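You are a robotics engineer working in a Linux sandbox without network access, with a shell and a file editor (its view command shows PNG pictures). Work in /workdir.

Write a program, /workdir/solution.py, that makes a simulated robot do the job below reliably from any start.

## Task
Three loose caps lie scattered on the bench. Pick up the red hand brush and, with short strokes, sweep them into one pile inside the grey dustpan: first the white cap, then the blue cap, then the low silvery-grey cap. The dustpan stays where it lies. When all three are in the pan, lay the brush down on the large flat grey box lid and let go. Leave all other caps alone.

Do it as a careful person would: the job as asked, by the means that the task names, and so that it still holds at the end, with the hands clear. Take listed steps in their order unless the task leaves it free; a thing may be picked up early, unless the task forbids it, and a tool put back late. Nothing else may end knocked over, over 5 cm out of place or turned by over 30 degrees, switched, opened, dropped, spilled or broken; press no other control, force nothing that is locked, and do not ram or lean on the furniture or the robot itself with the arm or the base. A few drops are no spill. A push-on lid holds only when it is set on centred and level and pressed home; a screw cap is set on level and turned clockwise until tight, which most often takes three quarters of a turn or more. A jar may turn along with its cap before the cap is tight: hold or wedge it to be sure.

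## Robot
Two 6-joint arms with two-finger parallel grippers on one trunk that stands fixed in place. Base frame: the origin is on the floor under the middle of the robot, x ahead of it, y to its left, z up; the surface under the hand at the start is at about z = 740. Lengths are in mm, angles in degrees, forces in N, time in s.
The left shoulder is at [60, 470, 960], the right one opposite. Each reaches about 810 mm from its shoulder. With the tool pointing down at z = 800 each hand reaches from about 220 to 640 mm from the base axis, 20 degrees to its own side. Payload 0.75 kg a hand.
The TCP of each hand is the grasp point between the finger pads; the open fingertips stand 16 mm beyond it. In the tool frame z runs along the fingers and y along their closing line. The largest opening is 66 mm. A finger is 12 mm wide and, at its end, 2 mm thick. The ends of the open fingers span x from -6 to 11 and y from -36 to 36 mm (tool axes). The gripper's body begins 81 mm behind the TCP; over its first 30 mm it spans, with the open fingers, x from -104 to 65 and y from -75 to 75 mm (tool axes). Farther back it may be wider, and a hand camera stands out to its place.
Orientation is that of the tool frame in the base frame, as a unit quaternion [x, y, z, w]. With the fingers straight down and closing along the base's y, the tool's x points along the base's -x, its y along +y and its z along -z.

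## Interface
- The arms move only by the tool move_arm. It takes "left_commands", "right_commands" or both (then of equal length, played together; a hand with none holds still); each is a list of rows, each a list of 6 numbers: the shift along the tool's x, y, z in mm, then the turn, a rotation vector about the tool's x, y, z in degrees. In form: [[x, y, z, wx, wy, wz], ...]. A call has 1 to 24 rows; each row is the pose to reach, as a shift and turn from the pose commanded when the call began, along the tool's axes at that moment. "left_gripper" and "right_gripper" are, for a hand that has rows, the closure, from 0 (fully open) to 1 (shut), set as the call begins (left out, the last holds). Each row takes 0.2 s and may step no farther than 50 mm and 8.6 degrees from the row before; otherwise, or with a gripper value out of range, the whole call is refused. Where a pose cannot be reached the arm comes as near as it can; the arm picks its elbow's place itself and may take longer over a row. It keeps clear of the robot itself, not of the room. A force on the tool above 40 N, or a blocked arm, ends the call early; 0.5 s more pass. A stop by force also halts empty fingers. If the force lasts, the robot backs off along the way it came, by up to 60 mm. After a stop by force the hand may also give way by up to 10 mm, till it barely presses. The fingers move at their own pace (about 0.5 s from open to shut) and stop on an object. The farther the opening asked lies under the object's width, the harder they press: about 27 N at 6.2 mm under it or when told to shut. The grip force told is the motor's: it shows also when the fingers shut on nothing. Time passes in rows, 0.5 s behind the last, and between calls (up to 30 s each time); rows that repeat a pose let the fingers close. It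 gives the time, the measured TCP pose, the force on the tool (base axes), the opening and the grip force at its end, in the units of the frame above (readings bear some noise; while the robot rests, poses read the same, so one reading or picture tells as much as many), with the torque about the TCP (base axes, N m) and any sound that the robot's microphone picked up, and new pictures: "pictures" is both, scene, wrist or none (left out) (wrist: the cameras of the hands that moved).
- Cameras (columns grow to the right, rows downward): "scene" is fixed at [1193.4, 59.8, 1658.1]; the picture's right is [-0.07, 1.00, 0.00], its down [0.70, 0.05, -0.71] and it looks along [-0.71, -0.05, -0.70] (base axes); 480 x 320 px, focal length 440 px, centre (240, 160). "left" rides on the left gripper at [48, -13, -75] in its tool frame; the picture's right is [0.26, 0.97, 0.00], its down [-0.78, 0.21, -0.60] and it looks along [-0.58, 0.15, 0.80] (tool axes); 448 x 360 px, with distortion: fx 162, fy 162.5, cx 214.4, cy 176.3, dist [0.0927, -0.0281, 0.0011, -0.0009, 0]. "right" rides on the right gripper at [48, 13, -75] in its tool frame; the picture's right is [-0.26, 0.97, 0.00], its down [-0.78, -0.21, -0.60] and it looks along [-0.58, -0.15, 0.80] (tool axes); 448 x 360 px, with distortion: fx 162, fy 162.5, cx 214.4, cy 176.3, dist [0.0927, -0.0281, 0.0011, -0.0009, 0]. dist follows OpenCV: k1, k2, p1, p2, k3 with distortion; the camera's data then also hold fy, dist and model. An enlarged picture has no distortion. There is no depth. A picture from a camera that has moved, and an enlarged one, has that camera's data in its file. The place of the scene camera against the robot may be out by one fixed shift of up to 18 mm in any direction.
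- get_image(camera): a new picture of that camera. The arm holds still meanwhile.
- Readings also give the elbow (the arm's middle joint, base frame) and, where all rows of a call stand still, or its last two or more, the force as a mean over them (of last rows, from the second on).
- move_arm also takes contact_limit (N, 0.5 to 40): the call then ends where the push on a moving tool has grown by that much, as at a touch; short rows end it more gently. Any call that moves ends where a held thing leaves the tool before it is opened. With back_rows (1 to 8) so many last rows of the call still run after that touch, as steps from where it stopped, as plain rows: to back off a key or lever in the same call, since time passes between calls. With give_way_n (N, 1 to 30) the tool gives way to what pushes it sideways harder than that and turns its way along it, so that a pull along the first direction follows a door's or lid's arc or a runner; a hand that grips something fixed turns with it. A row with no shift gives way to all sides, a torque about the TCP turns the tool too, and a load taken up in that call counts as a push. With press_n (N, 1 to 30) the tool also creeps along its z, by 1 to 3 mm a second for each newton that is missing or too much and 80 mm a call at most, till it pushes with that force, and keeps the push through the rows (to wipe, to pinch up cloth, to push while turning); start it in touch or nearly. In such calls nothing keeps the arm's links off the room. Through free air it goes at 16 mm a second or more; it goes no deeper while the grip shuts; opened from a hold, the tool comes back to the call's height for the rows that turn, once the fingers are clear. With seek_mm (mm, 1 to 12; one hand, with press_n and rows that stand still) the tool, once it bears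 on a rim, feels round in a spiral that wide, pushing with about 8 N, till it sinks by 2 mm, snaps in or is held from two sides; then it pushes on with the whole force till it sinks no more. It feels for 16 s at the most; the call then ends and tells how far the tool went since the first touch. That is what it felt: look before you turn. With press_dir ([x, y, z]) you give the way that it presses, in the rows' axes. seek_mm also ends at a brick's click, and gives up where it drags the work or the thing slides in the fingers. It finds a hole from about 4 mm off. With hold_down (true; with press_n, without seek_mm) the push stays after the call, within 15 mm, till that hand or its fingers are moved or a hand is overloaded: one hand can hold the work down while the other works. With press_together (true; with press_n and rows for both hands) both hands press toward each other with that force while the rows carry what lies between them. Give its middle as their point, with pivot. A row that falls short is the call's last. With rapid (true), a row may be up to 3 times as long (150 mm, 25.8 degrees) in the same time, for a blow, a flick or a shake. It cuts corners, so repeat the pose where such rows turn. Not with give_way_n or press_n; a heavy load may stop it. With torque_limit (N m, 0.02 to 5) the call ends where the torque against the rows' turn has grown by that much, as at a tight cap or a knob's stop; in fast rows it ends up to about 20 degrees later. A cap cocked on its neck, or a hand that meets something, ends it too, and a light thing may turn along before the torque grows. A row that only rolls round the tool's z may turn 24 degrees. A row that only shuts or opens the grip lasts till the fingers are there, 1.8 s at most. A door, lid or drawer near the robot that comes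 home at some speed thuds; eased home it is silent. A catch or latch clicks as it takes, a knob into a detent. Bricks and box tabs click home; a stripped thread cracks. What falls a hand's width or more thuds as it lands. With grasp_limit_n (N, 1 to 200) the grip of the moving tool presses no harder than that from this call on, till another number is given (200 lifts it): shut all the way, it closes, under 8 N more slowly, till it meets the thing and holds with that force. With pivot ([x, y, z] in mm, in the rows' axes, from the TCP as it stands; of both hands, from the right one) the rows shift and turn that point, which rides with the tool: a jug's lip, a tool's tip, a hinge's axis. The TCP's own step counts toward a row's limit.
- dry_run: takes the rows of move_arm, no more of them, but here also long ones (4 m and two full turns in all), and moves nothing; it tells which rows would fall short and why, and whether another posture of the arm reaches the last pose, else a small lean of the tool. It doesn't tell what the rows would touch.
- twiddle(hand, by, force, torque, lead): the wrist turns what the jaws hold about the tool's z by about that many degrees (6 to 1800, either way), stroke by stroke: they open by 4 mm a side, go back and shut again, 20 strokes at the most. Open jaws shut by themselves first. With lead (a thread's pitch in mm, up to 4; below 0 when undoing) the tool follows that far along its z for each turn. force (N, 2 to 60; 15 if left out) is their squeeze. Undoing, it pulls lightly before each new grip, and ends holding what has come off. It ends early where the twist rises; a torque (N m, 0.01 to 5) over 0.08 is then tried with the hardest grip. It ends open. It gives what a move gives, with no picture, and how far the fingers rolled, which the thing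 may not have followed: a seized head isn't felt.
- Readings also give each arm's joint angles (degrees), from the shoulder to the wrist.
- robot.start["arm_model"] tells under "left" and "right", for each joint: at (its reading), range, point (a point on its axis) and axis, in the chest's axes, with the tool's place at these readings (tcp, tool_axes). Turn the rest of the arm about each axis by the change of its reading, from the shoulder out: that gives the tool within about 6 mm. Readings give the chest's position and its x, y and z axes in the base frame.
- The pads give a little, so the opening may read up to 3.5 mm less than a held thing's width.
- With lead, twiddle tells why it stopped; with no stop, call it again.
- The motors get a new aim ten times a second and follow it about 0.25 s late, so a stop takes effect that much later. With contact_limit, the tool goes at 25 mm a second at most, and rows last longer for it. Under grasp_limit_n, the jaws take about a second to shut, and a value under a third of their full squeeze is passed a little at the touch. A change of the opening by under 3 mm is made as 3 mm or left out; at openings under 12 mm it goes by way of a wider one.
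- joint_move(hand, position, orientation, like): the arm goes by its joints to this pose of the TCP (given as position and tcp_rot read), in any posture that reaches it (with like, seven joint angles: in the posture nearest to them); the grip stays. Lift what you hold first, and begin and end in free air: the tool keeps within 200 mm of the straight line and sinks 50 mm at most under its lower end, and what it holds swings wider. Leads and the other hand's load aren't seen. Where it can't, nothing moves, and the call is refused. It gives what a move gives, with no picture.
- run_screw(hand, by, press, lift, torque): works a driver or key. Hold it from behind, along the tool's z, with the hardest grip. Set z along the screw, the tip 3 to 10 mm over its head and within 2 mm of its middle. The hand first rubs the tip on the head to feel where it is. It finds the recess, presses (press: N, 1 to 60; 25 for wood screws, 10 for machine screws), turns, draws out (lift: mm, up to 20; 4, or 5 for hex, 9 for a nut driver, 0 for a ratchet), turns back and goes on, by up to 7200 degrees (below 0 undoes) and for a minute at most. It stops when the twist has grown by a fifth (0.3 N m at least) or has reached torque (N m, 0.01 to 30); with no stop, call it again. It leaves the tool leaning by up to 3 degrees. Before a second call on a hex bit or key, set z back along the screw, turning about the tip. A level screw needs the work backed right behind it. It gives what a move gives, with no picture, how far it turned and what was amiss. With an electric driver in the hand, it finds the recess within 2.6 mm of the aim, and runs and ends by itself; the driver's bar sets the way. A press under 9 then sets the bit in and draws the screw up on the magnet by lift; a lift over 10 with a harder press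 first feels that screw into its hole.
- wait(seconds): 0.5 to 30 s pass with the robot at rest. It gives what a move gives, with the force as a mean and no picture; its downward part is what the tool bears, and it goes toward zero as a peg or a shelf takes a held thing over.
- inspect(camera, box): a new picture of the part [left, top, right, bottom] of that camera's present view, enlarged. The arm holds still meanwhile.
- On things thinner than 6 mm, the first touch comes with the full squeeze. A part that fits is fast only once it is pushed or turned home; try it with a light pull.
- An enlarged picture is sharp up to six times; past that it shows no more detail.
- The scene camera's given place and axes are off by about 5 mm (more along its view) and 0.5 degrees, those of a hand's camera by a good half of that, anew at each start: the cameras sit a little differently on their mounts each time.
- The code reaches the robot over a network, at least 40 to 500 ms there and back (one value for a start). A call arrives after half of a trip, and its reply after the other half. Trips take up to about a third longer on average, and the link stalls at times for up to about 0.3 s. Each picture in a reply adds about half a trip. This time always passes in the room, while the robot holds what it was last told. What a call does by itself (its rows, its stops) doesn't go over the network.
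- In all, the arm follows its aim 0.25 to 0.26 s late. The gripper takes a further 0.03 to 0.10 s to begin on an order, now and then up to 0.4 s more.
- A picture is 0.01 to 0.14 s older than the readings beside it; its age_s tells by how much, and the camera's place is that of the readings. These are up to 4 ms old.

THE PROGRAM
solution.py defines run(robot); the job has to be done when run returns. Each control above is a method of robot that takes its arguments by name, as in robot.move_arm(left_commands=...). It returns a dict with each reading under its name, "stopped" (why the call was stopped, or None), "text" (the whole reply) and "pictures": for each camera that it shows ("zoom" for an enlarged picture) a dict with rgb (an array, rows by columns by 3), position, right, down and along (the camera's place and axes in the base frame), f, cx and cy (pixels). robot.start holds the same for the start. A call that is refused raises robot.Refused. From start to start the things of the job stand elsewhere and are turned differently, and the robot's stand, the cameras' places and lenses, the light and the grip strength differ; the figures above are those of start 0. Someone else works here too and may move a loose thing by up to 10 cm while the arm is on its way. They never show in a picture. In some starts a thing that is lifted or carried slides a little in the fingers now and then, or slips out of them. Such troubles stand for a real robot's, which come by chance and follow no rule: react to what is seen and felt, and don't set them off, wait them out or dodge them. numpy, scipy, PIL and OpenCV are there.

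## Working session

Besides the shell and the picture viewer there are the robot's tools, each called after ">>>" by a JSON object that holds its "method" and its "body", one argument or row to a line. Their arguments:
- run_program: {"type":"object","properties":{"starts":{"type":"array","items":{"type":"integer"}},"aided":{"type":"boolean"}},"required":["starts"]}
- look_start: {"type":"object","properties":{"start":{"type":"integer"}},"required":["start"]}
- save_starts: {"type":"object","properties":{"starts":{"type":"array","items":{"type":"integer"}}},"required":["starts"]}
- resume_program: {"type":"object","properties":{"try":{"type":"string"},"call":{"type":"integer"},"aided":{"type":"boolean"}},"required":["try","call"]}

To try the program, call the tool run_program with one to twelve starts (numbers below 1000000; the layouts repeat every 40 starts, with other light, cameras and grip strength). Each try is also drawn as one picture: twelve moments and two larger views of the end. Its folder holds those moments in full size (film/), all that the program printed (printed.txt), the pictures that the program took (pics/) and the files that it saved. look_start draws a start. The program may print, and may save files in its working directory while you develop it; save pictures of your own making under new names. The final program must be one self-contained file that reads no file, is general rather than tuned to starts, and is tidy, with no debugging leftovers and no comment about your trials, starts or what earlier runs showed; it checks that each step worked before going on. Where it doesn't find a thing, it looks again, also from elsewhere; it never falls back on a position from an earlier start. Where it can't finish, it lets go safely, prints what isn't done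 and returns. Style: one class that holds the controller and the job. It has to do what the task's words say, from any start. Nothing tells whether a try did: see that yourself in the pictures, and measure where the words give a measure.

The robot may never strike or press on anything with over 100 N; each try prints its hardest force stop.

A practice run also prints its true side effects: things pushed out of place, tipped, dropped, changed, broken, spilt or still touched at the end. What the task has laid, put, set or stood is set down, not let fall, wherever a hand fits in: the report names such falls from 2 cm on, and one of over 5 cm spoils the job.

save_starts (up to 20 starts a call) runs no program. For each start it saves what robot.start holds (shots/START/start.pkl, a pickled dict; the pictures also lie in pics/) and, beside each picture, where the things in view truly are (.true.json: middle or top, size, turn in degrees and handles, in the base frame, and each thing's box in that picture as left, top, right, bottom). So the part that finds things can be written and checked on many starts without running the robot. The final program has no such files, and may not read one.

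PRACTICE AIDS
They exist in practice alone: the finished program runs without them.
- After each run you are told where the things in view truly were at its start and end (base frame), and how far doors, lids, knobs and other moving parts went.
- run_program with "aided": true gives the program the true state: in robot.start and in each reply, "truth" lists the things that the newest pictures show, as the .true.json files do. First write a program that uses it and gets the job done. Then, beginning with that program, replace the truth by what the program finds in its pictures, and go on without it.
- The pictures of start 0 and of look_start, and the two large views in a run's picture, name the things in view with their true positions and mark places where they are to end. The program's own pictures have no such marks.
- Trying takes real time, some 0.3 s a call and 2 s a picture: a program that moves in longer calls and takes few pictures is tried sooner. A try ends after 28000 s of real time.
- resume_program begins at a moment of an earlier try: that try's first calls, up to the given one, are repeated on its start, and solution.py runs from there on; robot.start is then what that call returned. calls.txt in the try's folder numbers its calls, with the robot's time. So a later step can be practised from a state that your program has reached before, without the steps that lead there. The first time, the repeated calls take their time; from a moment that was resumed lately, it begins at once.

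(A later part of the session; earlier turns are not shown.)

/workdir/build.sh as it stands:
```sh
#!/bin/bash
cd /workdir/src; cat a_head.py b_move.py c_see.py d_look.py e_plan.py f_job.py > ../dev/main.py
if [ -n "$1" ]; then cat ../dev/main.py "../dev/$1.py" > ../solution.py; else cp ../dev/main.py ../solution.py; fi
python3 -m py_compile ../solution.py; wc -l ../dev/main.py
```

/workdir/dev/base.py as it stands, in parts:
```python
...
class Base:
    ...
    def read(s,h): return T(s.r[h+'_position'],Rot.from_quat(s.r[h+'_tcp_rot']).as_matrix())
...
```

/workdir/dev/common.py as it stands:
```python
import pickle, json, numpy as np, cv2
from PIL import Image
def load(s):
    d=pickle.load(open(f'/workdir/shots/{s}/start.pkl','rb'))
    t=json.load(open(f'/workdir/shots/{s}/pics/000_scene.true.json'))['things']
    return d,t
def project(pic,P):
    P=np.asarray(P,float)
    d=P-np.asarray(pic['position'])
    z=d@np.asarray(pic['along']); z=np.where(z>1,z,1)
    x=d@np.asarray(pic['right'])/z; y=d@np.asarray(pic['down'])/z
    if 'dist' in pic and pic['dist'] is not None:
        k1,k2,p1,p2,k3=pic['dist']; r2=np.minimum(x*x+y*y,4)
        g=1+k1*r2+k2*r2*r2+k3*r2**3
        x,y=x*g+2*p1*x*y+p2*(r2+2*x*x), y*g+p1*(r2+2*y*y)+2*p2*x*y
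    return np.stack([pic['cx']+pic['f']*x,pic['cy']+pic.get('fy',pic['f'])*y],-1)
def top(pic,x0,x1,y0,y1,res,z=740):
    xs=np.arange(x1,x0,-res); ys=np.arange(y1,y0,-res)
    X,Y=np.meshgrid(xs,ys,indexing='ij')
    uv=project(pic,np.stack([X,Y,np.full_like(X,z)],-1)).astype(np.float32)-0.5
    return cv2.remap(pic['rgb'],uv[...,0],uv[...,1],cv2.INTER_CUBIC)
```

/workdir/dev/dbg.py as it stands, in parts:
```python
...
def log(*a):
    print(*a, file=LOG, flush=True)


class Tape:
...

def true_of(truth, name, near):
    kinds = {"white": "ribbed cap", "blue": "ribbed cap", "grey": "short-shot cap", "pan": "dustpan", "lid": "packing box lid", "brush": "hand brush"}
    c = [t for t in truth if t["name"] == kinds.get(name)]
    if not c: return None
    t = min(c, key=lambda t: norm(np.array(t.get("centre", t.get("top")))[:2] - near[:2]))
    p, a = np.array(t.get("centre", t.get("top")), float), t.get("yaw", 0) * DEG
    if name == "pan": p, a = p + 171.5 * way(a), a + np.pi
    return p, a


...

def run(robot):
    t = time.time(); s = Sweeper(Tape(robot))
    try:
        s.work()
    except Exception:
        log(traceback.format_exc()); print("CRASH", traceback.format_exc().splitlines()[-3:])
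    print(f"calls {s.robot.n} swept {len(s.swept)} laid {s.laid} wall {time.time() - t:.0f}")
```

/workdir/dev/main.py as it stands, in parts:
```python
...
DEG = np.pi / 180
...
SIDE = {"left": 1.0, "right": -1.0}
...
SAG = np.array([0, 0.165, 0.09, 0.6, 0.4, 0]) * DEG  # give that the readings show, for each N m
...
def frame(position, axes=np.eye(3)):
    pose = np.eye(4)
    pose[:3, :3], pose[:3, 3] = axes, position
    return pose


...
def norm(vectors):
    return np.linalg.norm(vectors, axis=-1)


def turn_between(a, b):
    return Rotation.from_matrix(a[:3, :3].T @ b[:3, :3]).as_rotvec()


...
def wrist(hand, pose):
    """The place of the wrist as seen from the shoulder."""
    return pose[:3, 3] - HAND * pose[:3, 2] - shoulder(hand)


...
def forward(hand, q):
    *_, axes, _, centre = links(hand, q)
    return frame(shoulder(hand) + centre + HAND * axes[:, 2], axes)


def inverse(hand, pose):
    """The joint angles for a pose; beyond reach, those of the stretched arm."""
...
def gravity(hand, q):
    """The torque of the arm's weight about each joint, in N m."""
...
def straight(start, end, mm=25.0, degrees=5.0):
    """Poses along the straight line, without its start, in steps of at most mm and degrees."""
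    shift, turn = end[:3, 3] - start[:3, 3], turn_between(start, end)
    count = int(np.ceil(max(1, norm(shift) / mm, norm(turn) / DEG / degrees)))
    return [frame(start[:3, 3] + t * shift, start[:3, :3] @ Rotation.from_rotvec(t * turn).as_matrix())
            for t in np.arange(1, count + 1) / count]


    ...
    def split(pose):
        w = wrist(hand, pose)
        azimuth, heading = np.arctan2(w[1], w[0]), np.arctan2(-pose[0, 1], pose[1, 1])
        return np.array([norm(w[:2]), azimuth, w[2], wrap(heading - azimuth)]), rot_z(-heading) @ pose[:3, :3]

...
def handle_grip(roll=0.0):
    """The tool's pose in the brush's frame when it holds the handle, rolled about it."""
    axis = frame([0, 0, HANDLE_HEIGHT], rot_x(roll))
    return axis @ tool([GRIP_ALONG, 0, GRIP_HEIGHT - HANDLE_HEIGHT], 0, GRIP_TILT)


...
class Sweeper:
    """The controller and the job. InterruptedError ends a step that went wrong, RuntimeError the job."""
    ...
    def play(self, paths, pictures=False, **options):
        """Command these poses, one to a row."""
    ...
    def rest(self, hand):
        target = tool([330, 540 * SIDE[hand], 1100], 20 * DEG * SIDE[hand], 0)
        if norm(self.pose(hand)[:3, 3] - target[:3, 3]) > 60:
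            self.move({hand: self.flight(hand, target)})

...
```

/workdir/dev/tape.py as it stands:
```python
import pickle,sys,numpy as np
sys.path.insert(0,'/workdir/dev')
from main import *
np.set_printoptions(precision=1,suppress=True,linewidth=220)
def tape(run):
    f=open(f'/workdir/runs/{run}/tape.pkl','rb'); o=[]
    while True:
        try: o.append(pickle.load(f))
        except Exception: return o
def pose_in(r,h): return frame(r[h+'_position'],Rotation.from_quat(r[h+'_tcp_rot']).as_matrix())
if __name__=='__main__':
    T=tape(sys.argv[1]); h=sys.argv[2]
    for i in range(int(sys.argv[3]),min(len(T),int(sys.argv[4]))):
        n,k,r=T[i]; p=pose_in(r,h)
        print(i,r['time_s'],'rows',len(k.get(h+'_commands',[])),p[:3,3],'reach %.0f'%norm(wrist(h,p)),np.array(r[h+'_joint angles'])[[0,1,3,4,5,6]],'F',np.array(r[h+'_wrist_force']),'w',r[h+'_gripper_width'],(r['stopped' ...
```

```bash
cd /workdir/dev && cat > t_force.py <<'E'
from tape import *
def jac(h,q):
    J=np.zeros((6,6)); P=forward(h,q)
    for i in range(6):
        Q=forward(h,q+1e-5*np.eye(6)[i]); J[:3,i]=(Q[:3,3]-P[:3,3])/1e-2; J[3:,i]=P[:3,:3]@turn_between(P,Q)/1e-5
    return J
if __name__=='__main__':
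  for run in sys.argv[1:]:
    T=tape(run)
    for h in SIDE:
        last=None
        for i,(n,k,r) in enumerate(T):
            q=inverse(h,pose_in(r,h)); 
            if k.get(h+'_commands'):
                tau=jac(h,q).T@np.r_[r[h+'_wrist_force'],r[h+'_moment']]
                print(h[0],i,(q/DEG).round(),'dq',((q-last)/DEG).round(),'g',gravity(h,q)[1:3],'tau',tau,'|F| %.0f'%norm(r[h+'_wrist_force']),'S' if r['stopped'] else '')
            last=q
E
python3 t_force.py 028_start0; grep -l -i "force on the tool passed" ../runs/0[0-2]*/*.txt | head -20
```

```text
l 1 [27. -8. 89. -6. 88. 26.] dq [-27. -34.  23.  -6.   0. -27.] g [4.4 4. ] tau [ 0.4 -0.5 -4.9  0.  -3.6  0. ] |F| 16 
l 2 [21.  4. 84. -9. 69. 23.] dq [ -5.  12.  -5.  -4. -19.  -4.] g [5.9 4.2] tau [-0.7  1.4  5.1  0.2  3.5  0.1] |F| 16 
l 3 [ 47.  30.  53. -15.  83.  47.] dq [ 25.  26. -30.  -5.  14.  24.] g [8.4 4.1] tau [-1.4  2.7  6.5  0.3  4.8 -0. ] |F| 26 
l 4 [ 45.  14.  66.   4. 104.  46.] dq [ -2. -16.  13.  18.  21.  -1.] g [6.6 3.8] tau [ 0.3 -0.3 -4.3  0.2 -3.6 -0. ] |F| 18 
l 5 [ 28.   2.  89.   9.  81. -48.] dq [-18. -11.  22.   5. -23. -94.] g [5.5 4. ] tau [-0.2 -0.7 -5.6  0.2 -3.5  0. ] |F| 20 
l 6 [-14. -15.  98.  -0.  97.   6.] dq [-41. -17.   9.  -9.  16.  54.] g [3.6 3.9] tau [-0.1  0.3 -3.5 -0.  -2.8 -0. ] |F| 13 
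l 18 [ 53.  20.  89.  30.  46. -53.] dq [ 67.  34. -10.  30. -51. -59.] g [7.4 4.1] tau [ 1.4  0.3  4.4 -0.4  3.1 -0. ] |F| 16 
l 19 [ 64.  53.  53.  11.  35. -16.] dq [ 11.  33. -35. -18. -11.  36.] g [10.1  4.2] tau [1.2 2.2 5.8 0.  3.8 0.1] |F| 26 
l 20 [ 64.  59.  54.  13.  28. -19.] dq [ 0.  6.  0.  2. -7. -2.] g [10.3  4.1] tau [-0.1 -2.1 -0.  -0.   0.7 -0. ] |F| 8 
l 21 [ 64.  60.  54.  13.  28. -19.] dq [ 0.  0.  0. -0. -0. -0.] g [10.3  4.1] tau [-0.2 -3.4 -1.1  0.   0.2  0. ] |F| 8 
l 22 [ 64.  58.  51.  10.  37. -16.] dq [ 0. -2. -3. -3.  9.  3.] g [10.3  4.1] tau [-0.3 -2.  -2.8  0.  -1.4 -0. ] |F| 11 S
l 23 [ 64.  58.  49.   9.  40. -15.] dq [ 0. -0. -1. -1.  3.  1.] g [10.3  4.2] tau [ 0.5 -1.5 -2.3  0.2 -1.2  0. ] |F| 10 S
l 24 [ 64.  58.  47.   8.  45. -14.] dq [-0. -0. -2. -1.  5.  1.] g [10.3  4.2] tau [ 0.1 -1.9 -2.9  0.  -1.7 -0. ] |F| 12 S
l 25 [ 64.  58.  43.   7.  52. -13.] dq [-0.  0. -5. -1.  7.  1.] g [10.3  4.2] tau [ 0.1 -2.2 -2.9  0.  -1.7 -0. ] |F| 12 S
l 26 [ 64.  56.  32.   6.  66. -10.] dq [ -1.  -2. -11.  -2.  14.   3.] g [10.3  4.3] tau [ 0.3  5.7  7.3 -0.1  5.6  0. ] |F| 30 S
l 27 [59. 52. 30.  4. 70. -8.] dq [-5. -4. -2. -1.  4.  2.] g [10.1  4.3] tau [ 1.4  5.2  7.7  0.   6.7 -0.1] |F| 36 S
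l 28 [58. 52. 31.  4. 70. -8.] dq [-1. -1.  1. -0. -0.  0.] g [10.1  4.3] tau [ 1.1  5.6  7.9  0.   6.7 -0.1] |F| 35 S
l 29 [58. 50. 33.  3. 68. -7.] dq [-0. -2.  3. -1. -2.  1.] g [10.   4.3] tau [ 0.7  1.2  2.7  0.   2.7 -0. ] |F| 13 S
l 30 [55. 49. 34.  2. 68. -6.] dq [-2. -1.  1. -1. -0.  1.] g [10.   4.3] tau [ 1.8  6.1  8.3  0.2  6.4 -0. ] |F| 34 S
l 31 [ 60.  44.  59.  16.  38. -25.] dq [  5.  -5.  25.  14. -30. -19.] g [9.7 4.3] tau [-0.7  2.7 -4.5 -0.  -4.  -0.1] |F| 34 
l 32 [ 60.  53.  64.  24.  25. -34.] dq [ -0.   8.   5.   8. -13.  -9.] g [9.9 4. ] tau [ 1.6  0.3  4.  -0.2  2.9 -0.1] |F| 19 
l 33 [ 60.  53.  64.  25.  25. -34.] dq [-0.  0.  0.  0.  1. -0.] g [9.9 4. ] tau [ 0.6  1.1  2.3 -0.2  1.  -0. ] |F| 9 
l 34 [ 60.  53.  64.  25.  25. -35.] dq [-0. -0.  0.  0. -0. -0.] g [9.9 4. ] tau [-0.2 -1.  -1.3 -0.  -0.3 -0.1] |F| 4 
l 35 [ 60.  46.  63.  20.  31. -28.] dq [-0. -7. -1. -5.  6.  7.] g [9.7 4.2] tau [-1.7  2.1 -3.9  0.  -3.5  0. ] |F| 27 
l 36 [-12. -12.  98.   2.  92.   4.] dq [-72. -59.  35. -18.  61.  33.] g [3.9 4. ] tau [ 0.1  2.3  1.9 -0.1 -0.6 -0.1] |F| 8 
l 37 [-15. -14.  98.   2.  96.   5.] dq [-3. -2. -1.  0.  4.  1.] g [3.6 3.9] tau [ 0.2  2.2  1.3  0.2 -1.  -0. ] |F| 8 
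r 1 [ 30.  -2.  81.   3. 105.  30.] dq [-9. -3. -1.  3.  8. -9.] g [4.8 3.8] tau [ 0.3  2.7  2.   0.  -0.6  0. ] |F| 9 
r 2 [23.  0. 84. -6. 82. 23.] dq [ -6.   3.   2.  -9. -23.  -7.] g [5.4 4.1] tau [-0.1 -2.4 -2.4 -0.1 -0.4  0. ] |F| 7 
r 3 [ 13.  -6.  94.   4.  90. -56.] dq [-10.  -7.  10.  10.   8. -80.] g [4.5 3.9] tau [ 0.  -0.2 -4.5  0.3 -3.3  0. ] |F| 15 
r 4 [24. -2. 88.  0. 93. 64.] dq [ 10.   5.  -5.  -4.   3. 120.] g [5.  3.9] tau [ 0.   1.4  5.3 -0.1  2.6 -0. ] |F| 18 
r 5 [-14. -15.  98.  -0.  97.   6.] dq [-38. -13.  10.  -0.   3. -58.] g [3.5 3.9] tau [ 0.4 -0.4 -4.8  0.3 -3.1  0. ] |F| 16 
r 7 [ 26.  -4. 111.   2.  73. -21.] dq [ 40.  11.  13.   2. -24. -26.] g [4.6 3.8] tau [-0.2 -2.  -2.  -0.2  0.2 -0. ] |F| 7 
r 8 [ 17.   6. 123.   2.  51.  60.] dq [ -8.  10.  12.   0. -22.  81.] g [5. 3.] tau [ 0.4 -2.2 -2.3  0.2 -0.2 -0. ] |F| 8 
r 9 [ 17.  17. 126.   2.  37.  61.] dq [ -0.  11.   3.  -0. -14.   1.] g [5.4 2.3] tau [-0.2 -2.5 -2.6 -0.2 -0.4 -0.1] |F| 8 
r 10 [ 17.  17. 127.   2.  37.  61.] dq [-0.  0.  0.  0. -0. -0.] g [5.4 2.3] tau [-0.3 -2.7 -2.5 -0.1 -0.4  0. ] |F| 8 
r 11 [ 17.   3. 120.   2.  59.  60.] dq [ -0. -14.  -6.   0.  21.  -1.] g [4.8 3.3] tau [ 0.2  0.9  2.5  0.   1.4 -0. ] |F| 6 
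r 12 [ 37.  14. 104.   2.  63. 110.] dq [ 20.  11. -16.   0.   5.  50.] g [6.1 3.3] tau [-0.3  2.1  6.3 -0.2  3.1  0. ] |F| 17 
r 13 [ 38.  25. 111.   2.  44. 110.] dq [  0.  12.   7.  -0. -19.   0.] g [6.5 2.6] tau [-0.4 -3.7 -2.9  0.1 -0.3  0. ] |F| 9 
r 14 [ 37.  25. 111.   2.  44. 110.] dq [-0. -0.  0. -0. -0. -0.] g [6.5 2.6] tau [-0.2 -0.1 -0.1  0.  -0.1  0. ] |F| 0 
r 15 [ 38.  25. 111.   2.  44. 111.] dq [ 0.  0. -0. -0.  0.  0.] g [6.5 2.6] tau [0.  0.5 1.1 0.  0.4 0. ] |F| 3 
r 16 [ 38.  17. 107.   2.  56. 110.] dq [ 0. -8. -4.  0. 12. -0.] g [6.2 3.1] tau [ 0.3  1.6  5.3 -0.   2.6 -0. ] |F| 14 
r 17 [-15. -15.  98.   2.  97.   3.] dq [ -52.  -32.   -9.   -0.   41. -107.] g [3.5 3.9] tau [ 0.1  2.2  2.   0.1 -0.5  0. ] |F| 8 
../runs/028_start0/log.txt
../runs/028_start0/printed.txt
../runs/028_start20/log.txt
../runs/028_start20/printed.txt
```

```bash
cd /workdir && python3 - <<'E'
s=open('dev/dbg.py').read()
head=s[:s.index('def true_of')]
open('dev/fexp.py','w').write(head+'''
def run(robot):
    s = Sweeper(Tape(robot)); h = "left"; s.rest("right")
    def go(qs, tag):
        path = []; last = s.sent[h]
        for q in qs:
            p = forward(h, q); path += straight(last, p, 45, 8); last = p
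        try: s.play({h: path})
        except InterruptedError: tag += " STOP"
        log(s.robot.n, tag)
    for j3, j2 in ((75, 38), (62, 43), (53, 47), (45, 50), (38, 53), (31, 56), (24, 58)):
        q0 = np.array([35, j2, j3, 0, 140 - j2 - j3, 0]) * DEG
        s.sent[h] = s.sent[h]
        go([q0], "goto")
        for a, b in ((1, 1), (-1, -1), (1, -1), (-1, 1)):
            d = np.array([0, a * 2.6, b * 2.0, 0, -a * 2.6 - b * 2.0, 0]) * DEG
            go([q0 + t * d for t in (-0.25, 0, 0.25, 0.5, 0.75, 1)], f"slow {j3} {a} {b}")
''')
E
./build.sh fexp
```

```text
1366 ../dev/main.py
```

>>> {"method": "run_program", "body": {
  "starts": [0,20,3,7]
}}

```text
start 0: the program ran to its end; ended at 61 s after 36 calls; force stops 0; side effects: none; picture: runs/029_start0/film.png
truly, at the start (base frame, mm): hand brush middle [349.0, -351.0, 779.0], turned -46.0 degrees; ribbed cap middle [607.0, -54.0, 753.0], turned -121.0 degrees; dustpan middle [494.0, 318.0, 772.0], turned -87.0 degrees; ribbed cap middle [436.0, -46.0, 753.0], turned 19.0 degrees; short-shot cap middle [331.0, 56.0, 748.0], turned 116.0 degrees; packing box lid middle [620.0, -324.0, 749.0], turned 85.0 degrees; left bench drawer middle [383.0, 100.0, 616.0], slid to 0.0 (shut 0.0, open 360.0)
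truly, at the end (base frame, mm): hand brush middle [349.0, -351.0, 779.0], turned -46.0 degrees; ribbed cap middle [607.0, -54.0, 753.0], turned -121.0 degrees; dustpan middle [494.0, 318.0, 772.0], turned -87.0 degrees; ribbed cap middle [436.0, -46.0, 753.0], turned 19.0 degrees; short-shot cap middle [331.0, 56.0, 748.0], turned 116.0 degrees; packing box lid middle [620.0, -324.0, 749.0], turned 85.0 degrees; left bench drawer middle [383.0, 100.0, 616.0], slid to 0.0 (shut 0.0, open 360.0); marker pen middle [540.0, -700.0, 749.0], turned -70.0 degrees
truly, parts that move: left bench drawer slides from 0 (shut) to 360 (open) mm: 0 at the start, 0 to 0 on the way, 0 at the end; mould cleaner spray button slides from 0 (shut) to 3 (open) mm: -0 at the start, -0 to -0 on the way, -0 at the end

start 20: the program ran to its end; ended at 65 s after 36 calls; force stops 0; side effects: none; picture: runs/029_start20/film.png
truly, at the start (base frame, mm): hand brush middle [267.0, -291.0, 779.0], turned 79.0 degrees; ribbed cap middle [559.0, 12.0, 753.0], turned -63.0 degrees; dustpan middle [484.0, 256.0, 772.0], turned -82.0 degrees; ribbed cap middle [361.0, 12.0, 753.0], turned -98.0 degrees; short-shot cap middle [276.0, 103.0, 748.0], turned -24.0 degrees; packing box lid middle [504.0, -228.0, 749.0], turned 103.0 degrees
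truly, at the end (base frame, mm): hand brush middle [267.0, -291.0, 779.0], turned 79.0 degrees; ribbed cap middle [559.0, 12.0, 753.0], turned -63.0 degrees; dustpan middle [484.0, 256.0, 772.0], turned -82.0 degrees; ribbed cap middle [361.0, 12.0, 753.0], turned -98.0 degrees; short-shot cap middle [276.0, 103.0, 748.0], turned -24.0 degrees; packing box lid middle [504.0, -228.0, 749.0], turned 103.0 degrees; mould cleaner spray button middle [800.0, -195.0, 929.0], slid to -0.0 (shut 0.0, open 3.0); mould cleaner spray can middle [800.0, -195.0, 829.0], turned 175.0 degrees; marker pen middle [440.0, -650.0, 749.0], turned -70.0 degrees; sponge middle [540.0, -640.0, 756.0]; spare wear plate middle [730.0, -320.0, 751.0], turned -90.0 degrees
truly, parts that move: mould cleaner spray button slides from 0 (shut) to 3 (open) mm: -0 at the start, -0 to -0 on the way, -0 at the end

start 3: the program ran to its end; ended at 63 s after 36 calls; force stops 0; side effects: none; picture: runs/029_start3/film.png
truly, at the start (base frame, mm): hand brush middle [240.0, -185.0, 779.0], turned -80.0 degrees; ribbed cap middle [566.0, -104.0, 753.0], turned 4.0 degrees; dustpan middle [425.0, 294.0, 772.0], turned -91.0 degrees; ribbed cap middle [337.0, -46.0, 753.0], turned 156.0 degrees; short-shot cap middle [269.0, 49.0, 748.0], turned -76.0 degrees; packing box lid middle [540.0, -340.0, 749.0], turned -90.0 degrees
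truly, at the end (base frame, mm): hand brush middle [240.0, -185.0, 779.0], turned -80.0 degrees; ribbed cap middle [566.0, -104.0, 753.0], turned 4.0 degrees; dustpan middle [425.0, 294.0, 772.0], turned -91.0 degrees; ribbed cap middle [337.0, -46.0, 753.0], turned 156.0 degrees; short-shot cap middle [269.0, 49.0, 748.0], turned -76.0 degrees; packing box lid middle [540.0, -340.0, 749.0], turned -90.0 degrees; mould cleaner spray button middle [800.0, -245.0, 929.0], slid to -0.0 (shut 0.0, open 3.0); mould cleaner spray can middle [800.0, -245.0, 829.0], turned 175.0 degrees; marker pen middle [440.0, -700.0, 749.0], turned -70.0 degrees; sponge middle [540.0, -690.0, 756.0]
truly, parts that move: mould cleaner spray button slides from 0 (shut) to 3 (open) mm: -0 at the start, -0 to -0 on the way, -0 at the end

start 7: the program ran to its end; ended at 64 s after 36 calls; force stops 0; side effects: none; picture: runs/029_start7/film.png
truly, at the start (base frame, mm): hand brush middle [361.0, -276.0, 779.0], turned 88.0 degrees; ribbed cap middle [588.0, -30.0, 753.0], turned 134.0 degrees; dustpan middle [506.0, 302.0, 772.0], turned 2.0 degrees; ribbed cap middle [434.0, 5.0, 753.0], turned 8.0 degrees; short-shot cap middle [346.0, 107.0, 748.0], turned 101.0 degrees; packing box lid middle [603.0, -290.0, 749.0], turned 92.0 degrees; left bench drawer middle [383.0, 150.0, 616.0], slid to 0.0 (shut 0.0, open 360.0)
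truly, at the end (base frame, mm): hand brush middle [361.0, -276.0, 779.0], turned 88.0 degrees; ribbed cap middle [588.0, -30.0, 753.0], turned 134.0 degrees; dustpan middle [506.0, 302.0, 772.0], turned 2.0 degrees; ribbed cap middle [434.0, 5.0, 753.0], turned 8.0 degrees; short-shot cap middle [346.0, 107.0, 748.0], turned 101.0 degrees; packing box lid middle [603.0, -290.0, 749.0], turned 92.0 degrees; mould cleaner spray button middle [900.0, -195.0, 929.0], slid to -0.0 (shut 0.0, open 3.0); mould cleaner spray can middle [900.0, -195.0, 829.0], turned 175.0 degrees; left bench drawer middle [383.0, 150.0, 616.0], slid to 0.0 (shut 0.0, open 360.0); marker pen middle [540.0, -650.0, 749.0], turned -70.0 degrees
truly, parts that move: left bench drawer slides from 0 (shut) to 360 (open) mm: 0 at the start, 0 to 0 on the way, 0 at the end; mould cleaner spray button slides from 0 (shut) to 3 (open) mm: -0 at the start, -0 to -0 on the way, -0 at the end
```

```bash
cd /workdir/dev && cat > t_f2.py <<'E'
from tape import *
Ts=[tape(f'029_start{n}') for n in (0,20,3,7)]
tags=[l.split(None,1)[1].strip() for l in open('/workdir/runs/029_start0/log.txt')]
for i,tag in enumerate(tags):
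    o=f'{tag:14s}'
    for T in Ts:
        r=T[i+2][2]; p=pose_in(r,'left'); w=wrist('left',p); e=w/norm(w); up=np.cross(e,np.cross([0,0,1],e)); up/=norm(up)
        F=np.array(r['left_wrist_force']); q=inverse('left',p)
        if T is Ts[0]: o+=f' q {q[1]/DEG:.0f} {q[2]/DEG:.0f} R {norm(w):.0f} |'
        o+=f' Fr {F@e:5.1f} Fu {F@up:5.1f} |'
    print(o)
E
python3 t_f2.py
```

```text
goto           q 39 76 R 512 | Fr -17.0 Fu   4.7 | Fr -17.4 Fu   4.9 | Fr  -0.3 Fu   4.8 | Fr -17.4 Fu   4.3 |
slow 75 1 1    q 41 77 R 508 | Fr   4.4 Fu   6.0 | Fr   3.4 Fu   5.0 | Fr   3.6 Fu   5.2 | Fr   4.2 Fu   4.6 |
slow 75 -1 -1  q 39 74 R 517 | Fr  -1.6 Fu  -9.3 | Fr  -1.3 Fu  -8.7 | Fr  -1.2 Fu  -8.8 | Fr  -1.4 Fu  -9.1 |
slow 75 1 -1   q 41 74 R 517 | Fr -18.2 Fu   5.2 | Fr -17.3 Fu   5.2 | Fr -18.0 Fu   5.2 | Fr -19.0 Fu   5.2 |
slow 75 -1 1   q 38 77 R 508 | Fr  20.8 Fu -10.0 | Fr  19.9 Fu  -9.9 | Fr  20.0 Fu  -8.9 | Fr  19.4 Fu  -8.5 |
goto           q 43 64 R 544 | Fr -21.5 Fu   4.1 | Fr -20.6 Fu   3.6 | Fr -22.5 Fu   3.2 | Fr -19.8 Fu   3.5 |
slow 62 1 1    q 46 65 R 540 | Fr   4.8 Fu   5.4 | Fr   4.3 Fu   6.0 | Fr   4.8 Fu   4.8 | Fr   5.2 Fu   5.0 |
slow 62 -1 -1  q 44 61 R 549 | Fr  -1.1 Fu  -8.0 | Fr   1.0 Fu  -8.6 | Fr  -0.9 Fu  -9.3 | Fr  -2.8 Fu  -8.2 |
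slow 62 1 -1   q 46 61 R 549 | Fr -22.0 Fu   4.6 | Fr -21.3 Fu   4.6 | Fr -20.9 Fu   4.7 | Fr -21.8 Fu   5.0 |
slow 62 -1 1   q 44 64 R 542 | Fr  24.9 Fu  -9.2 | Fr  23.9 Fu  -8.5 | Fr  25.5 Fu  -8.3 | Fr  23.8 Fu  -8.4 |
goto           q 47 55 R 563 | Fr -25.2 Fu   3.6 | Fr -24.8 Fu   3.7 | Fr -24.8 Fu   3.7 | Fr -23.0 Fu   3.5 |
slow 53 1 1    q 50 55 R 561 | Fr   4.9 Fu   5.1 | Fr   5.1 Fu   5.1 | Fr   4.6 Fu   5.7 | Fr   2.9 Fu   5.4 |
slow 53 -1 -1  q 47 53 R 566 | Fr  -2.0 Fu  -7.8 | Fr   0.5 Fu  -8.7 | Fr  -1.4 Fu  -9.7 | Fr  -2.8 Fu  -7.7 |
slow 53 1 -1   q 50 53 R 566 | Fr -25.0 Fu   5.2 | Fr -23.2 Fu   6.7 | Fr -25.0 Fu   4.7 | Fr -24.5 Fu   3.9 |
slow 53 -1 1   q 48 55 R 562 | Fr  28.5 Fu  -8.8 | Fr  26.1 Fu  -8.7 | Fr  28.9 Fu  -7.9 | Fr  26.3 Fu  -7.8 |
goto           q 50 47 R 577 | Fr -28.3 Fu   3.2 | Fr -26.5 Fu   3.4 | Fr -30.0 Fu   4.6 | Fr -28.1 Fu   3.5 |
slow 45 1 1    q 53 47 R 576 | Fr   4.5 Fu   5.6 | Fr  -5.1 Fu   4.8 | Fr   5.2 Fu   5.4 | Fr   6.0 Fu   4.8 |
slow 45 -1 -1  q 51 44 R 581 | Fr  -1.0 Fu  -8.3 | Fr   2.0 Fu  -8.6 | Fr   1.5 Fu  -8.8 | Fr   2.9 Fu  -7.5 |
slow 45 1 -1   q 53 44 R 581 | Fr -28.6 Fu   5.2 | Fr -26.4 Fu   5.0 | Fr -27.7 Fu   5.5 | Fr -27.6 Fu   5.0 |
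slow 45 -1 1   q 51 47 R 576 | Fr  31.9 Fu  -9.1 | Fr  28.8 Fu  -9.9 | Fr  31.4 Fu  -8.9 | Fr  29.9 Fu  -7.4 |
goto           q 53 40 R 586 | Fr -30.9 Fu   3.3 | Fr -30.5 Fu   3.6 | Fr -31.6 Fu   4.0 | Fr -29.7 Fu   3.5 |
slow 38 1 1    q 56 41 R 585 | Fr   7.5 Fu   5.1 | Fr   4.9 Fu   4.9 | Fr   5.6 Fu   4.8 | Fr  -1.2 Fu   5.2 |
slow 38 -1 -1  q 53 38 R 589 | Fr  -0.8 Fu  -9.0 | Fr   2.4 Fu  -8.9 | Fr   1.8 Fu  -7.3 | Fr  -2.6 Fu  -7.9 |
slow 38 1 -1   q 56 38 R 589 | Fr -30.9 Fu   3.7 | Fr -20.3 Fu   5.6 | Fr -29.8 Fu   3.3 | Fr -29.5 Fu   5.6 |
slow 38 -1 1   q 54 41 R 586 | Fr  33.4 Fu  -9.4 | Fr  26.5 Fu  -9.2 | Fr  28.9 Fu  -8.2 | Fr  32.5 Fu  -8.8 |
goto           q 56 33 R 595 | Fr -32.5 Fu   2.4 | Fr -31.9 Fu   3.7 | Fr -32.5 Fu   3.8 | Fr -31.9 Fu   2.5 |
slow 31 1 1    q 59 34 R 594 | Fr   2.6 Fu   5.6 | Fr   1.0 Fu   4.7 | Fr   5.6 Fu   5.2 | Fr   2.9 Fu   4.4 |
slow 31 -1 -1  q 57 31 R 597 | Fr  -1.6 Fu  -8.8 | Fr   3.2 Fu  -8.7 | Fr   1.1 Fu  -7.6 | Fr  -2.5 Fu  -7.1 |
slow 31 1 -1   q 59 30 R 598 | Fr -30.8 Fu   4.6 | Fr -29.0 Fu   5.1 | Fr -22.2 Fu   4.8 | Fr -29.7 Fu   4.8 |
slow 31 -1 1   q 56 34 R 593 | Fr  38.6 Fu  -7.2 | Fr  35.6 Fu  -8.9 | Fr  25.3 Fu  -8.3 | Fr  35.0 Fu  -8.1 |
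goto           q 57 28 R 600 | Fr -32.1 Fu   3.0 | Fr -31.0 Fu   4.1 | Fr -29.0 Fu   3.7 | Fr -22.4 Fu   2.9 |
slow 24 1 1    q 60 28 R 599 | Fr  -2.9 Fu   5.2 | Fr   1.7 Fu   6.0 | Fr   1.5 Fu   5.6 | Fr   5.8 Fu   4.0 |
slow 24 -1 -1  q 59 24 R 602 | Fr  -0.9 Fu  -8.2 | Fr  26.4 Fu  -8.8 | Fr  -0.5 Fu  -8.4 | Fr  -3.0 Fu  -7.2 |
slow 24 1 -1   q 60 25 R 601 | Fr -28.6 Fu   5.3 | Fr -25.2 Fu   4.1 | Fr -21.6 Fu   5.1 | Fr -14.9 Fu   4.4 |
slow 24 -1 1   q 60 25 R 601 | Fr  32.8 Fu  -8.1 | Fr  36.4 Fu  -7.4 | Fr  34.6 Fu  -8.4 | Fr  27.3 Fu  -8.3 |
```

```bash
cd /workdir/dev && cat > t_x.py <<'E'
from tape import *
def ypr(p):
    b=p@np.linalg.inv(handle_grip()); return np.r_[b[:3,3],Rotation.from_matrix(b[:3,:3]).as_euler('ZYX',degrees=True)]
T=tape('028_start0'); h='left'
q=inverse(h,pose_in(T[0][2],h)); sent=forward(h,q-SAG*gravity(h,q))
for i,(n,k,r) in enumerate(T):
    rows=k.get(h+'_commands')
    if rows:
        x=rows[-1]; sent=sent@frame(x[:3],Rotation.from_rotvec(np.radians(x[3:])).as_matrix())
        p=pose_in(r,h)
        if i>17: print(i,'sent',ypr(sent),'read',ypr(p),'dq',(inverse(h,p)-inverse(h,sent))/DEG,r['left_gripper_width'],'S' if r['stopped'] else '')
        if r['stopped']: sent=p
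E
python3 t_x.py; cat ../runs/028_start0/printed.txt | head -3; python3 -c "
from tape import *
T=tape('028_start0'); print(T[22][2]['text'][:900])"
```

```text
18 sent [330.3 -48.8 920.1 -89.8   2.5   0.6] read [324.8 -40.  908.  -89.7   4.   -0.4] dq [-0.  -0.3  2.  -0.2 -0.1  0.2] 66.0 
19 sent [ 355.5 -211.3  814.   -73.8   -1.4    0.1] read [ 353.1 -201.5  798.4  -73.6    0.3   -0.6] dq [-0.3 -0.2  2.5  0.7 -0.5 -0.5] 66.0 
20 sent [ 352.9 -211.6  745.5  -74.    -1.2    0.1] read [ 351.8 -203.8  733.4  -73.7    0.3   -0.4] dq [-0.2  0.2  1.1  0.   0.2  0.2] 66.0 
21 sent [ 352.9 -211.6  745.5  -74.    -1.2    0.1] read [ 351.7 -203.9  732.6  -74.     0.3   -0.1] dq [-0.2  0.3  1.1  0.   0.1 -0.2] 19.5 
22 sent [ 353.9 -214.2  875.8  -73.7   -2.9    0.2] read [ 344.7 -192.1  746.5  -74.1    5.    -1. ] dq [-0.2  9.   3.3  1.1 -4.1 -1.8] 19.5 S
23 sent [614.9 108.6 880.3 -29.9  -3.5  -0.3] read [ 343.3 -187.   749.9  -74.1    7.    -0.9] dq [ 30.3  28.4 -33.   15.6  15.7 -23.7] 19.5 S
24 sent [614.9 108.6 880.3 -29.9  -3.5  -0.3] read [ 340.7 -180.3  756.4  -74.4    9.5   -1.1] dq [ 30.3  28.2 -35.2  14.7  20.5 -22.9] 19.5 S
25 sent [614.9 108.6 880.3 -29.9  -3.5  -0.3] read [ 340.4 -176.5  773.9  -74.6   11.7   -1.2] dq [ 30.2  28.3 -39.7  13.8  27.1 -22. ] 19.5 S
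26 sent [630.4 110.3 912.4 -29.5  10.4  -0. ] read [ 350.1 -165.4  843.3  -73.2   13.5   -1. ] dq [ 30.6  14.7 -15.6   7.4   4.6 -14.1] 19.5 S
27 sent [630.4 110.3 912.4 -29.5  10.4  -0. ] read [ 404.7 -133.2  894.7  -66.3   12.1   -0.5] dq [ 25.9  10.9 -17.6   6.    8.6 -11.6] 19.5 S
28 sent [630.4 110.3 912.4 -29.5  10.4  -0. ] read [ 411.8 -128.4  897.7  -65.4   11.9   -0.1] dq [ 25.3  10.3 -16.9   5.6   8.3 -11.4] 19.5 S
29 sent [630.4 110.3 912.4 -29.5  10.4  -0. ] read [ 417.4 -124.2  900.3  -64.3   11.4    0.2] dq [ 25.    8.7 -14.3   5.    6.7 -10.8] 19.5 S
30 sent [630.4 110.3 912.4 -29.5  10.4  -0. ] read [ 444.7 -105.7  903.9  -60.6   11.2    0.4] dq [ 22.5   7.9 -13.4   4.3   6.3  -9.6] 19.5 S
31 sent [ 378.5 -171.8  885.   -75.3   -3.5    0.8] read [ 377.2 -170.6  854.3  -75.4   -0.8    0.2] dq [ 0.1  3.2 -1.5 -0.5  1.   0.4] 19.5 
32 sent [ 382.9 -167.5  746.1  -74.6   -1.4    0.2] read [ 378.4 -169.4  750.3  -75.2   -1.2    0.3] dq [ 0.4 -0.4 -0.2 -0.8  0.8  0.6] 19.5 
33 sent [ 382.9 -167.5  746.1  -74.6   -1.4    0.2] read [ 376.  -167.9  748.4  -75.4   -0.7   -0.2] dq [ 0.3 -0.4 -0.2 -0.4  1.5  0.3] 28.2 
34 sent [ 382.9 -167.5  746.1  -74.6   -1.4    0.2] read [ 376.7 -168.9  749.5  -75.5   -1.    -0.1] dq [ 0.3 -0.4 -0.1 -0.   1.1 -0.1] 66.0 
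35 sent [ 383.8 -169.4  840.1  -74.6   -3.2    0.6] read [ 380.8 -172.3  822.9  -74.7   -2.4    0.1] dq [ 0.3  2.  -0.8  0.4 -0.3 -0. ] 66.0 
36 sent [ 352.6  529.  1029.4   16.5   36.2   -0.2] read [ 357.   524.3 1015.6   14.8   37.7   -2.3] dq [-0.6  1.6  1.1  1.8 -1.3 -0.9] 66.0 
37 sent [ 330.   538.9 1039.8   20.4   38.1   -0.2] read [ 333.7  535.5 1027.2   18.6   39.8   -2.3] dq [-0.8  1.6  0.9  1.8 -0.9 -1.2] 66.0 
trying again: stopped in row 6 (left hand): the force on the tool passed its limit at 40 N (the readings are from after the stop); the commanded pose is now the measured one
trying again: stopped in row 4 (left hand): the force on the tool passed its limit at 40 N (the readings are from after the stop); the commanded pose is now the measured one
trying again: stopped in row 5 (left hand): the force on the tool passed its limit at 40 N (the readings are from after the stop); the commanded pose is now the measured one
time_s: 62.8
left_position: [335.0, -154.5, 807.1]
left_tcp_rot: [0.572, 0.763, -0.187, 0.235]
left_wrist_force: [4.8, -9.7, 1.4]
left_moment: [0.56, 0.18, -0.04]
left_gripper_width: 19.5
left_gripper_force: 27.3
left_joint angles: [64.4, 58.0, 0.0, 50.9, 10.3, 37.1, -15.6]
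left_elbow: [183.1, 212.0, 1068.2]
right_position: [329.9, -535.5, 1105.1]
right_tcp_rot: [0.154, 0.988, 0.016, 0.002]
right_wrist_force: [2.2, -0.1, 2.0]
right_moment: [0.01, 0.29, -0.04]
right_gripper_width: 66.0
right_gripper_force: 0.0
right_joint angles: [-14.9, -15.0, 0.0, 97.4, 1.8, 97.5, 3.0]
right_elbow: [41.1, -465.0, 1265.1]
left joints allow a turn about the tool's z of: [160.0, -190.0]
chest position: [-0.1, 0.2, 960.1]
chest axes: [[1.0, 0.0, 0.0], [0.0, 1.0, 0.0], [0.0, 0.0, 1.0]]
stops so far: 1, the hardest at 40 N
stopped in row 6 (left hand): the force on the tool passed its limit at 40 N (the readi
```

```bash
cd /workdir/runs/028_start0 && ls film pics | head -60 && python3 - <<'E'
import cv2,glob,numpy as np
f=sorted(glob.glob('film/*'))
ims=[cv2.imread(x) for x in f]
print([i.shape for i in ims])
sel=[ims[i] for i in (6,7,8,9)]
h,w=sel[0].shape[:2]
c=[cv2.resize(i[int(h*.1):int(h*.65),int(w*.15):int(w*.65)],None,fx=2.4*480/w,fy=2.4*480/w,interpolation=cv2.INTER_CUBIC) for i in sel]
cv2.imwrite('/workdir/pics/z.png',np.vstack([np.hstack(c[:2]),np.hstack(c[2:])]))
E
```

```text
film:
00_0s.png
01_7s.png
02_27s.png
03_33s.png
04_39s.png
05_45s.png
06_58s.png
07_64s.png
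08_70s.png
09_76s.png
10_90s.png
11_91s.png

pics:
000_left.json
000_left.png
000_right.json
000_right.png
000_scene.json
000_scene.png
001_left.json
001_left.png
001_right.json
001_right.png
002_left.json
002_left.png
002_right.json
002_right.png
003_left.json
003_left.png
003_right.json
003_right.png
005_left.json
005_left.png
005_right.json
005_right.png
006_left.json
006_left.png
006_right.json
006_right.png
010_right.json
010_right.png
015_right.json
015_right.png
025_left.json
025_left.png
030_left.json
030_left.png
031_left.json
031_left.png
033_left.json
033_left.png
034_left.json
034_left.png
035_left.json
035_left.png
037_left.json
037_left.png
038_left.json
[(400, 640, 3), (400, 640, 3), (400, 640, 3), (400, 640, 3), (400, 640, 3), (400, 640, 3), (400, 640, 3), (400, 640, 3), (400, 640, 3), (400, 640, 3), (400, 640, 3), (400, 640, 3)]
```

View /workdir/pics/z.png

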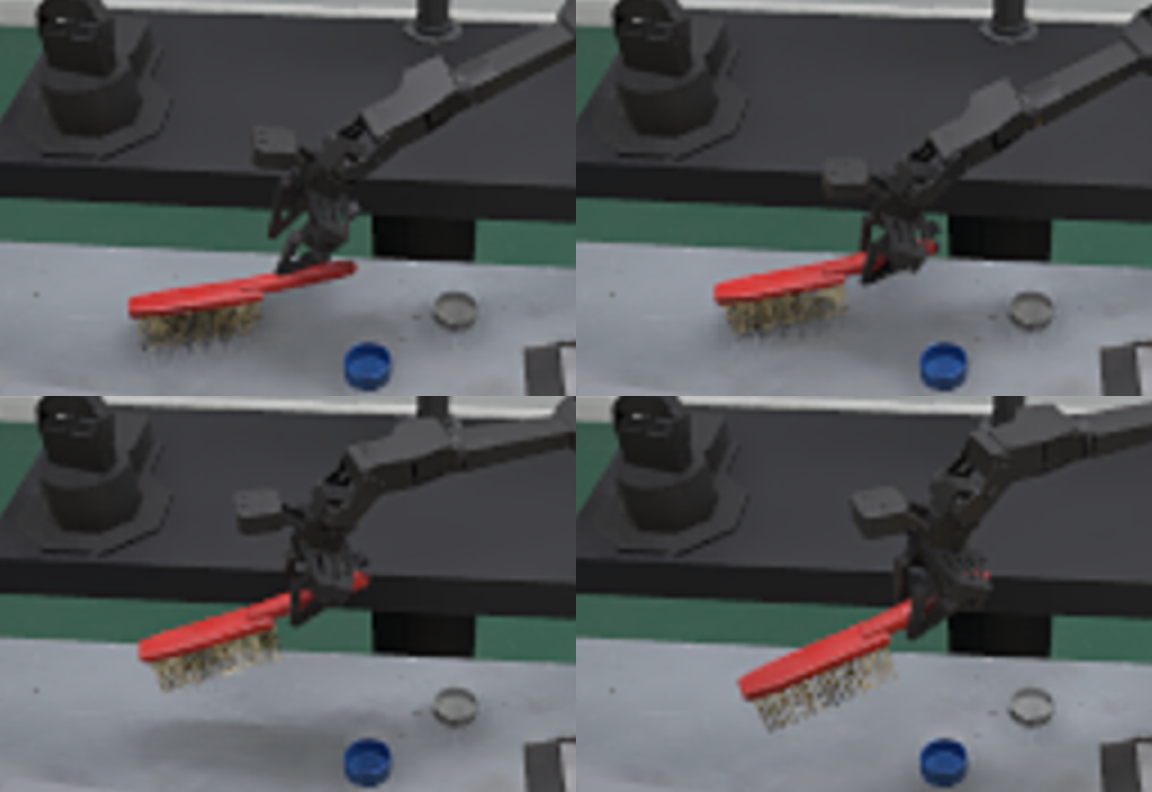

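```bash
cd /workdir/dev && cat > t_f3.py <<'E'
from tape import *
def rows_of(run,h):
    T=tape(run); q=inverse(h,pose_in(T[0][2],h)); sent=forward(h,q-SAG*gravity(h,q)); out=[]
    for i,(n,k,r) in enumerate(T):
        rows=k.get(h+'_commands')
        if rows:
            P=[sent]+[sent@frame(x[:3],Rotation.from_rotvec(np.radians(x[3:])).as_matrix()) for x in rows]; sent=P[-1]
            p=pose_in(r,h); out.append((i,[inverse(h,x) for x in P],inverse(h,p),r))
            if r['stopped']: sent=p
    return out
if __name__=='__main__':
  R=[rows_of(f'029_start{n}','left') for n in (0,20,3,7)]
  tags=[l.split(None,1)[1].strip() for l in open('/workdir/runs/029_start0/log.txt')]
  for j,tag in enumerate(tags):
    print(f'{tag:14s}',gravity('left',R[0][j][2])[[1,2,4]],*[((r[j][2]-r[j][1][-1])/DEG)[[1,2,4]] for r in R])
E
python3 t_f3.py; cat hyst2.py | head -50
```

```text
goto           [9.  4.  0.6] [0.6 1.  0.2] [0.6 0.1 1. ] [0.1 0.4 1.2] [0.6 0.8 0.9]
slow 75 1 1    [9.1 3.9 0.6] [0.7 0.2 0.1] [ 0.5 -0.1  0.5] [0.4 0.1 0.6] [ 0.7 -0.3  0.8]
slow 75 -1 -1  [9.1 4.1 0.5] [ 3.2  1.2 -0.5] [ 2.9  1.1 -0.3] [3.1 0.8 0.3] [ 3.   0.9 -0.1]
slow 75 1 -1   [9.2 4.  0.6] [0.4 1.1 0.2] [0.1 1.5 0. ] [0.4 0.9 0.7] [0.8 0.6 0.4]
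slow 75 -1 1   [9.  4.  0.6] [ 3.1  0.4 -0.4] [ 3.1  0.2 -0.4] [ 3.3 -0.3  0.3] [ 2.9  0.2 -0.1]
goto           [9.6 4.2 0.6] [ 0.1  1.5 -0.4] [ 0.1  1.8 -0.8] [ 0.2  1.5 -0.2] [-0.   2.  -0.6]
slow 62 1 1    [9.6 4.2 0.6] [-0.1  1.   0.1] [0.5 0.1 0.3] [ 0.7 -0.2  0.8] [0.5 0.3 0.2]
slow 62 -1 -1  [9.6 4.2 0.5] [ 3.2  1.3 -0.4] [ 3.2  1.  -0.3] [ 3.2  1.3 -0.3] [ 3.   1.2 -0.3]
slow 62 1 -1   [9.7 4.2 0.6] [0.5 1.1 0.2] [0.5 0.8 0.5] [0.3 1.5 0.2] [0.6 0.8 0.5]
slow 62 -1 1   [9.5 4.2 0.6] [ 3.2  0.2 -0.1] [ 3.3 -0.1 -0.1] [ 3.2  0.3 -0.1] [ 3.2  0.  -0.1]
goto           [9.9 4.3 0.6] [ 0.1  1.8 -0.5] [-0.3  2.2 -0.7] [ 0.1  1.9 -0.3] [ 0.1  1.9 -0.5]
slow 53 1 1    [10.   4.3  0.6] [0.4 0.4 0.2] [0.3 0.4 0.1] [ 0.6 -0.   0.7] [0.4 0.5 0.2]
slow 53 -1 -1  [9.9 4.3 0.5] [ 3.   1.9 -0.7] [3.4 0.6 0. ] [ 3.3  1.1 -0.1] [3.7 0.1 0.3]
slow 53 1 -1   [10.   4.3  0.6] [0.1 1.9 0. ] [ 0.3  1.4 -0. ] [0.8 0.5 0.8] [0.7 0.8 0.4]
slow 53 -1 1   [9.9 4.3 0.6] [ 3.3  0.2 -0.3] [ 3.4  0.1 -0.3] [3.4 0.1 0.1] [ 3.4 -0.3  0.2]
goto           [10.1  4.4  0.6] [ 0.2  1.8 -0.6] [ 0.1  1.9 -0.8] [ 0.7  1.  -0.1] [0.9 0.5 0.2]
slow 45 1 1    [10.2  4.3  0.6] [0.4 0.4 0.2] [0.6 0.5 0. ] [ 0.7 -0.2  0.7] [ 0.9 -0.3  0.5]
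slow 45 -1 -1  [10.1  4.4  0.5] [ 3.2  1.3 -0.3] [ 2.8  2.  -0.7] [ 3.5  1.  -0.1] [ 3.2  1.2 -0.4]
slow 45 1 -1   [10.3  4.4  0.6] [0.4 1.4 0.1] [0.3 1.2 0.1] [0.3 1.5 0.2] [0.6 1.1 0.2]
slow 45 -1 1   [10.1  4.3  0.6] [ 3.3  0.3 -0.1] [ 3.   0.9 -0.7] [ 3.7 -0.3  0.2] [ 3.3  0.1 -0.2]
goto           [10.3  4.4  0.6] [-0.1  2.5 -0.8] [ 0.1  2.  -0.9] [ 0.3  1.6 -0.3] [0.8 0.5 0.3]
slow 38 1 1    [10.4  4.4  0.6] [ 0.3  1.1 -0.2] [0.2 0.6 0. ] [0.5 0.5 0.2] [ 0.9 -0.2  0.6]
slow 38 -1 -1  [10.3  4.4  0.5] [ 2.9  2.2 -0.9] [ 2.9  1.8 -0.8] [3.3 1.  0. ] [ 2.9  1.8 -0.5]
slow 38 1 -1   [10.4  4.4  0.6] [ 0.   2.3 -0.4] [ 0.4  1.4 -0.2] [0.4 1.5 0.1] [0.5 1.2 0.2]
slow 38 -1 1   [10.3  4.4  0.6] [ 3.3  0.7 -0.6] [ 3.3  0.4 -0.3] [3.3 0.4 0. ] [ 3.3  0.1 -0.1]
goto           [10.4  4.4  0.6] [ 0.3  1.8 -0.5] [ 0.6  0.6 -0. ] [ 0.2  1.7 -0.2] [-0.1  2.2 -0.7]
slow 31 1 1    [10.5  4.4  0.6] [ 0.2  1.1 -0.2] [0.4 0.3 0.3] [ 0.7 -0.1  0.7] [0.4 0.8 0. ]
slow 31 -1 -1  [10.4  4.4  0.5] [ 3.1  1.9 -0.7] [ 3.4  0.8 -0.1] [ 3.2  1.6 -0.5] [ 2.9  1.8 -0.6]
slow 31 1 -1   [10.6  4.4  0.6] [0.6 1.  0.3] [ 0.5  1.2 -0. ] [0.8 0.5 0.6] [0.5 1.1 0.3]
slow 31 -1 1   [10.4  4.4  0.5] [ 2.9  1.4 -0.5] [ 3.5  0.1 -0.3] [ 3.7 -0.1  0.2] [ 3.1  0.6 -0.4]
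goto           [10.5  4.4  0.6] [-0.8  3.7 -1.6] [-0.1  2.1 -0.7] [0.7 0.8 0.1] [ 0.2  2.  -0.9]
slow 24 1 1    [10.6  4.4  0.6] [-0.5  2.2 -0.6] [ 0.7 -0.4  0.7] [0.3 0.8 0.1] [ 0.2  1.1 -0.2]
slow 24 -1 -1  [10.5  4.3  0.5] [ 3.2  1.8 -0.6] [ 2.8  1.5 -0.9] [ 3.4  1.3 -0.2] [ 2.9  1.6 -0.5]
slow 24 1 -1   [10.6  4.4  0.6] [-0.4  3.  -0.7] [0.3 1.3 0.1] [0.4 1.2 0.3] [1.  0.1 0.7]
slow 24 -1 1   [10.5  4.4  0.6] [ 4.2 -1.   0.5] [ 2.8  1.4 -0.5] [ 3.5 -0.1  0.3] [ 3.4  0.1 -0. ]
from base import *
from common import load
from scipy.optimize import least_squares
np.set_printoptions(precision=2,suppress=True,linewidth=200)
def grav(h,q):
    m=-SIDE[h]; A=rz(m*q[0]); F=A@ry(q[1]+q[2]); G=F@rz(m*q[3]); R=G@ry(q[4])@rz(m*q[5])
    e=A@ry(q[1]+BEND)[:,2]*UPPER; w=e+F[:,2]*FORE
    ms=[(0.8,e*0.6),(0.8,e+F[:,2]*150),(0.9,w+R@[-15,0,85])]
    piv=[np.zeros(3),np.zeros(3),e,e,w,w]; ax=[np.array([0,0,m]),A[:,1],A[:,1],m*F[:,2],G[:,1],m*R[:,2]]; st=[0,0,1,2,2,2]
    return np.array([sum(ax[j]@np.cross(p-piv[j],[0,0,-9.81e-3*k]) for k,p in ms[st[j]:]) for j in range(6)])
if __name__=='__main__':
  for s in (2,3):
    out=pickle.load(open(f'/workdir/runs/007_start{s}/hyst.pkl','rb')); d,_=load(s)
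    for h in SIDE:
        M0=T(d[h+'_position'],Rot.from_quat(d[h+'_tcp_rot']).as_matrix())
        qm=np.array([np.delete(r[h+'_joint angles'],2) for k,c,r in out]); G=np.array([grav(h,q) for q in np.radians(qm)])
        def f(x):
            D=T(M0[:3,3]+x[:3],Rot.from_rotvec(np.radians(x[3:6])).as_matrix()@M0[:3,:3])@np.linalg.inv(M0)
            qc=np.degrees([ik(h,D@c[h]) for k,c,r in out])
            b=x[6:12]+x[12:18]*np.abs(G); mid=qc+x[18:24]*G
            pred=np.clip(qm[:-1],mid[1:]-b[1:],mid[1:]+b[1:])
            return np.r_[(pred-qm[1:]).ravel(),x[12:24]*0.1]
        r=least_squares(f,np.r_[np.zeros(6),np.ones(6)*0.2,np.zeros(12)],loss='soft_l1',f_scale=0.2)
        print(s,h,'cmd0',r.x[:6],'nominal rot',np.degrees(Rot.from_matrix(ry(np.pi)@M0[:3,:3].T).as_rotvec()))
        print('   b0',r.x[6:12],'b1',r.x[12:18],'g',r.x[18:24],'rms',r.fun[:-12].reshape(-1,6).std(0),'G',np.abs(G).mean(0))
```

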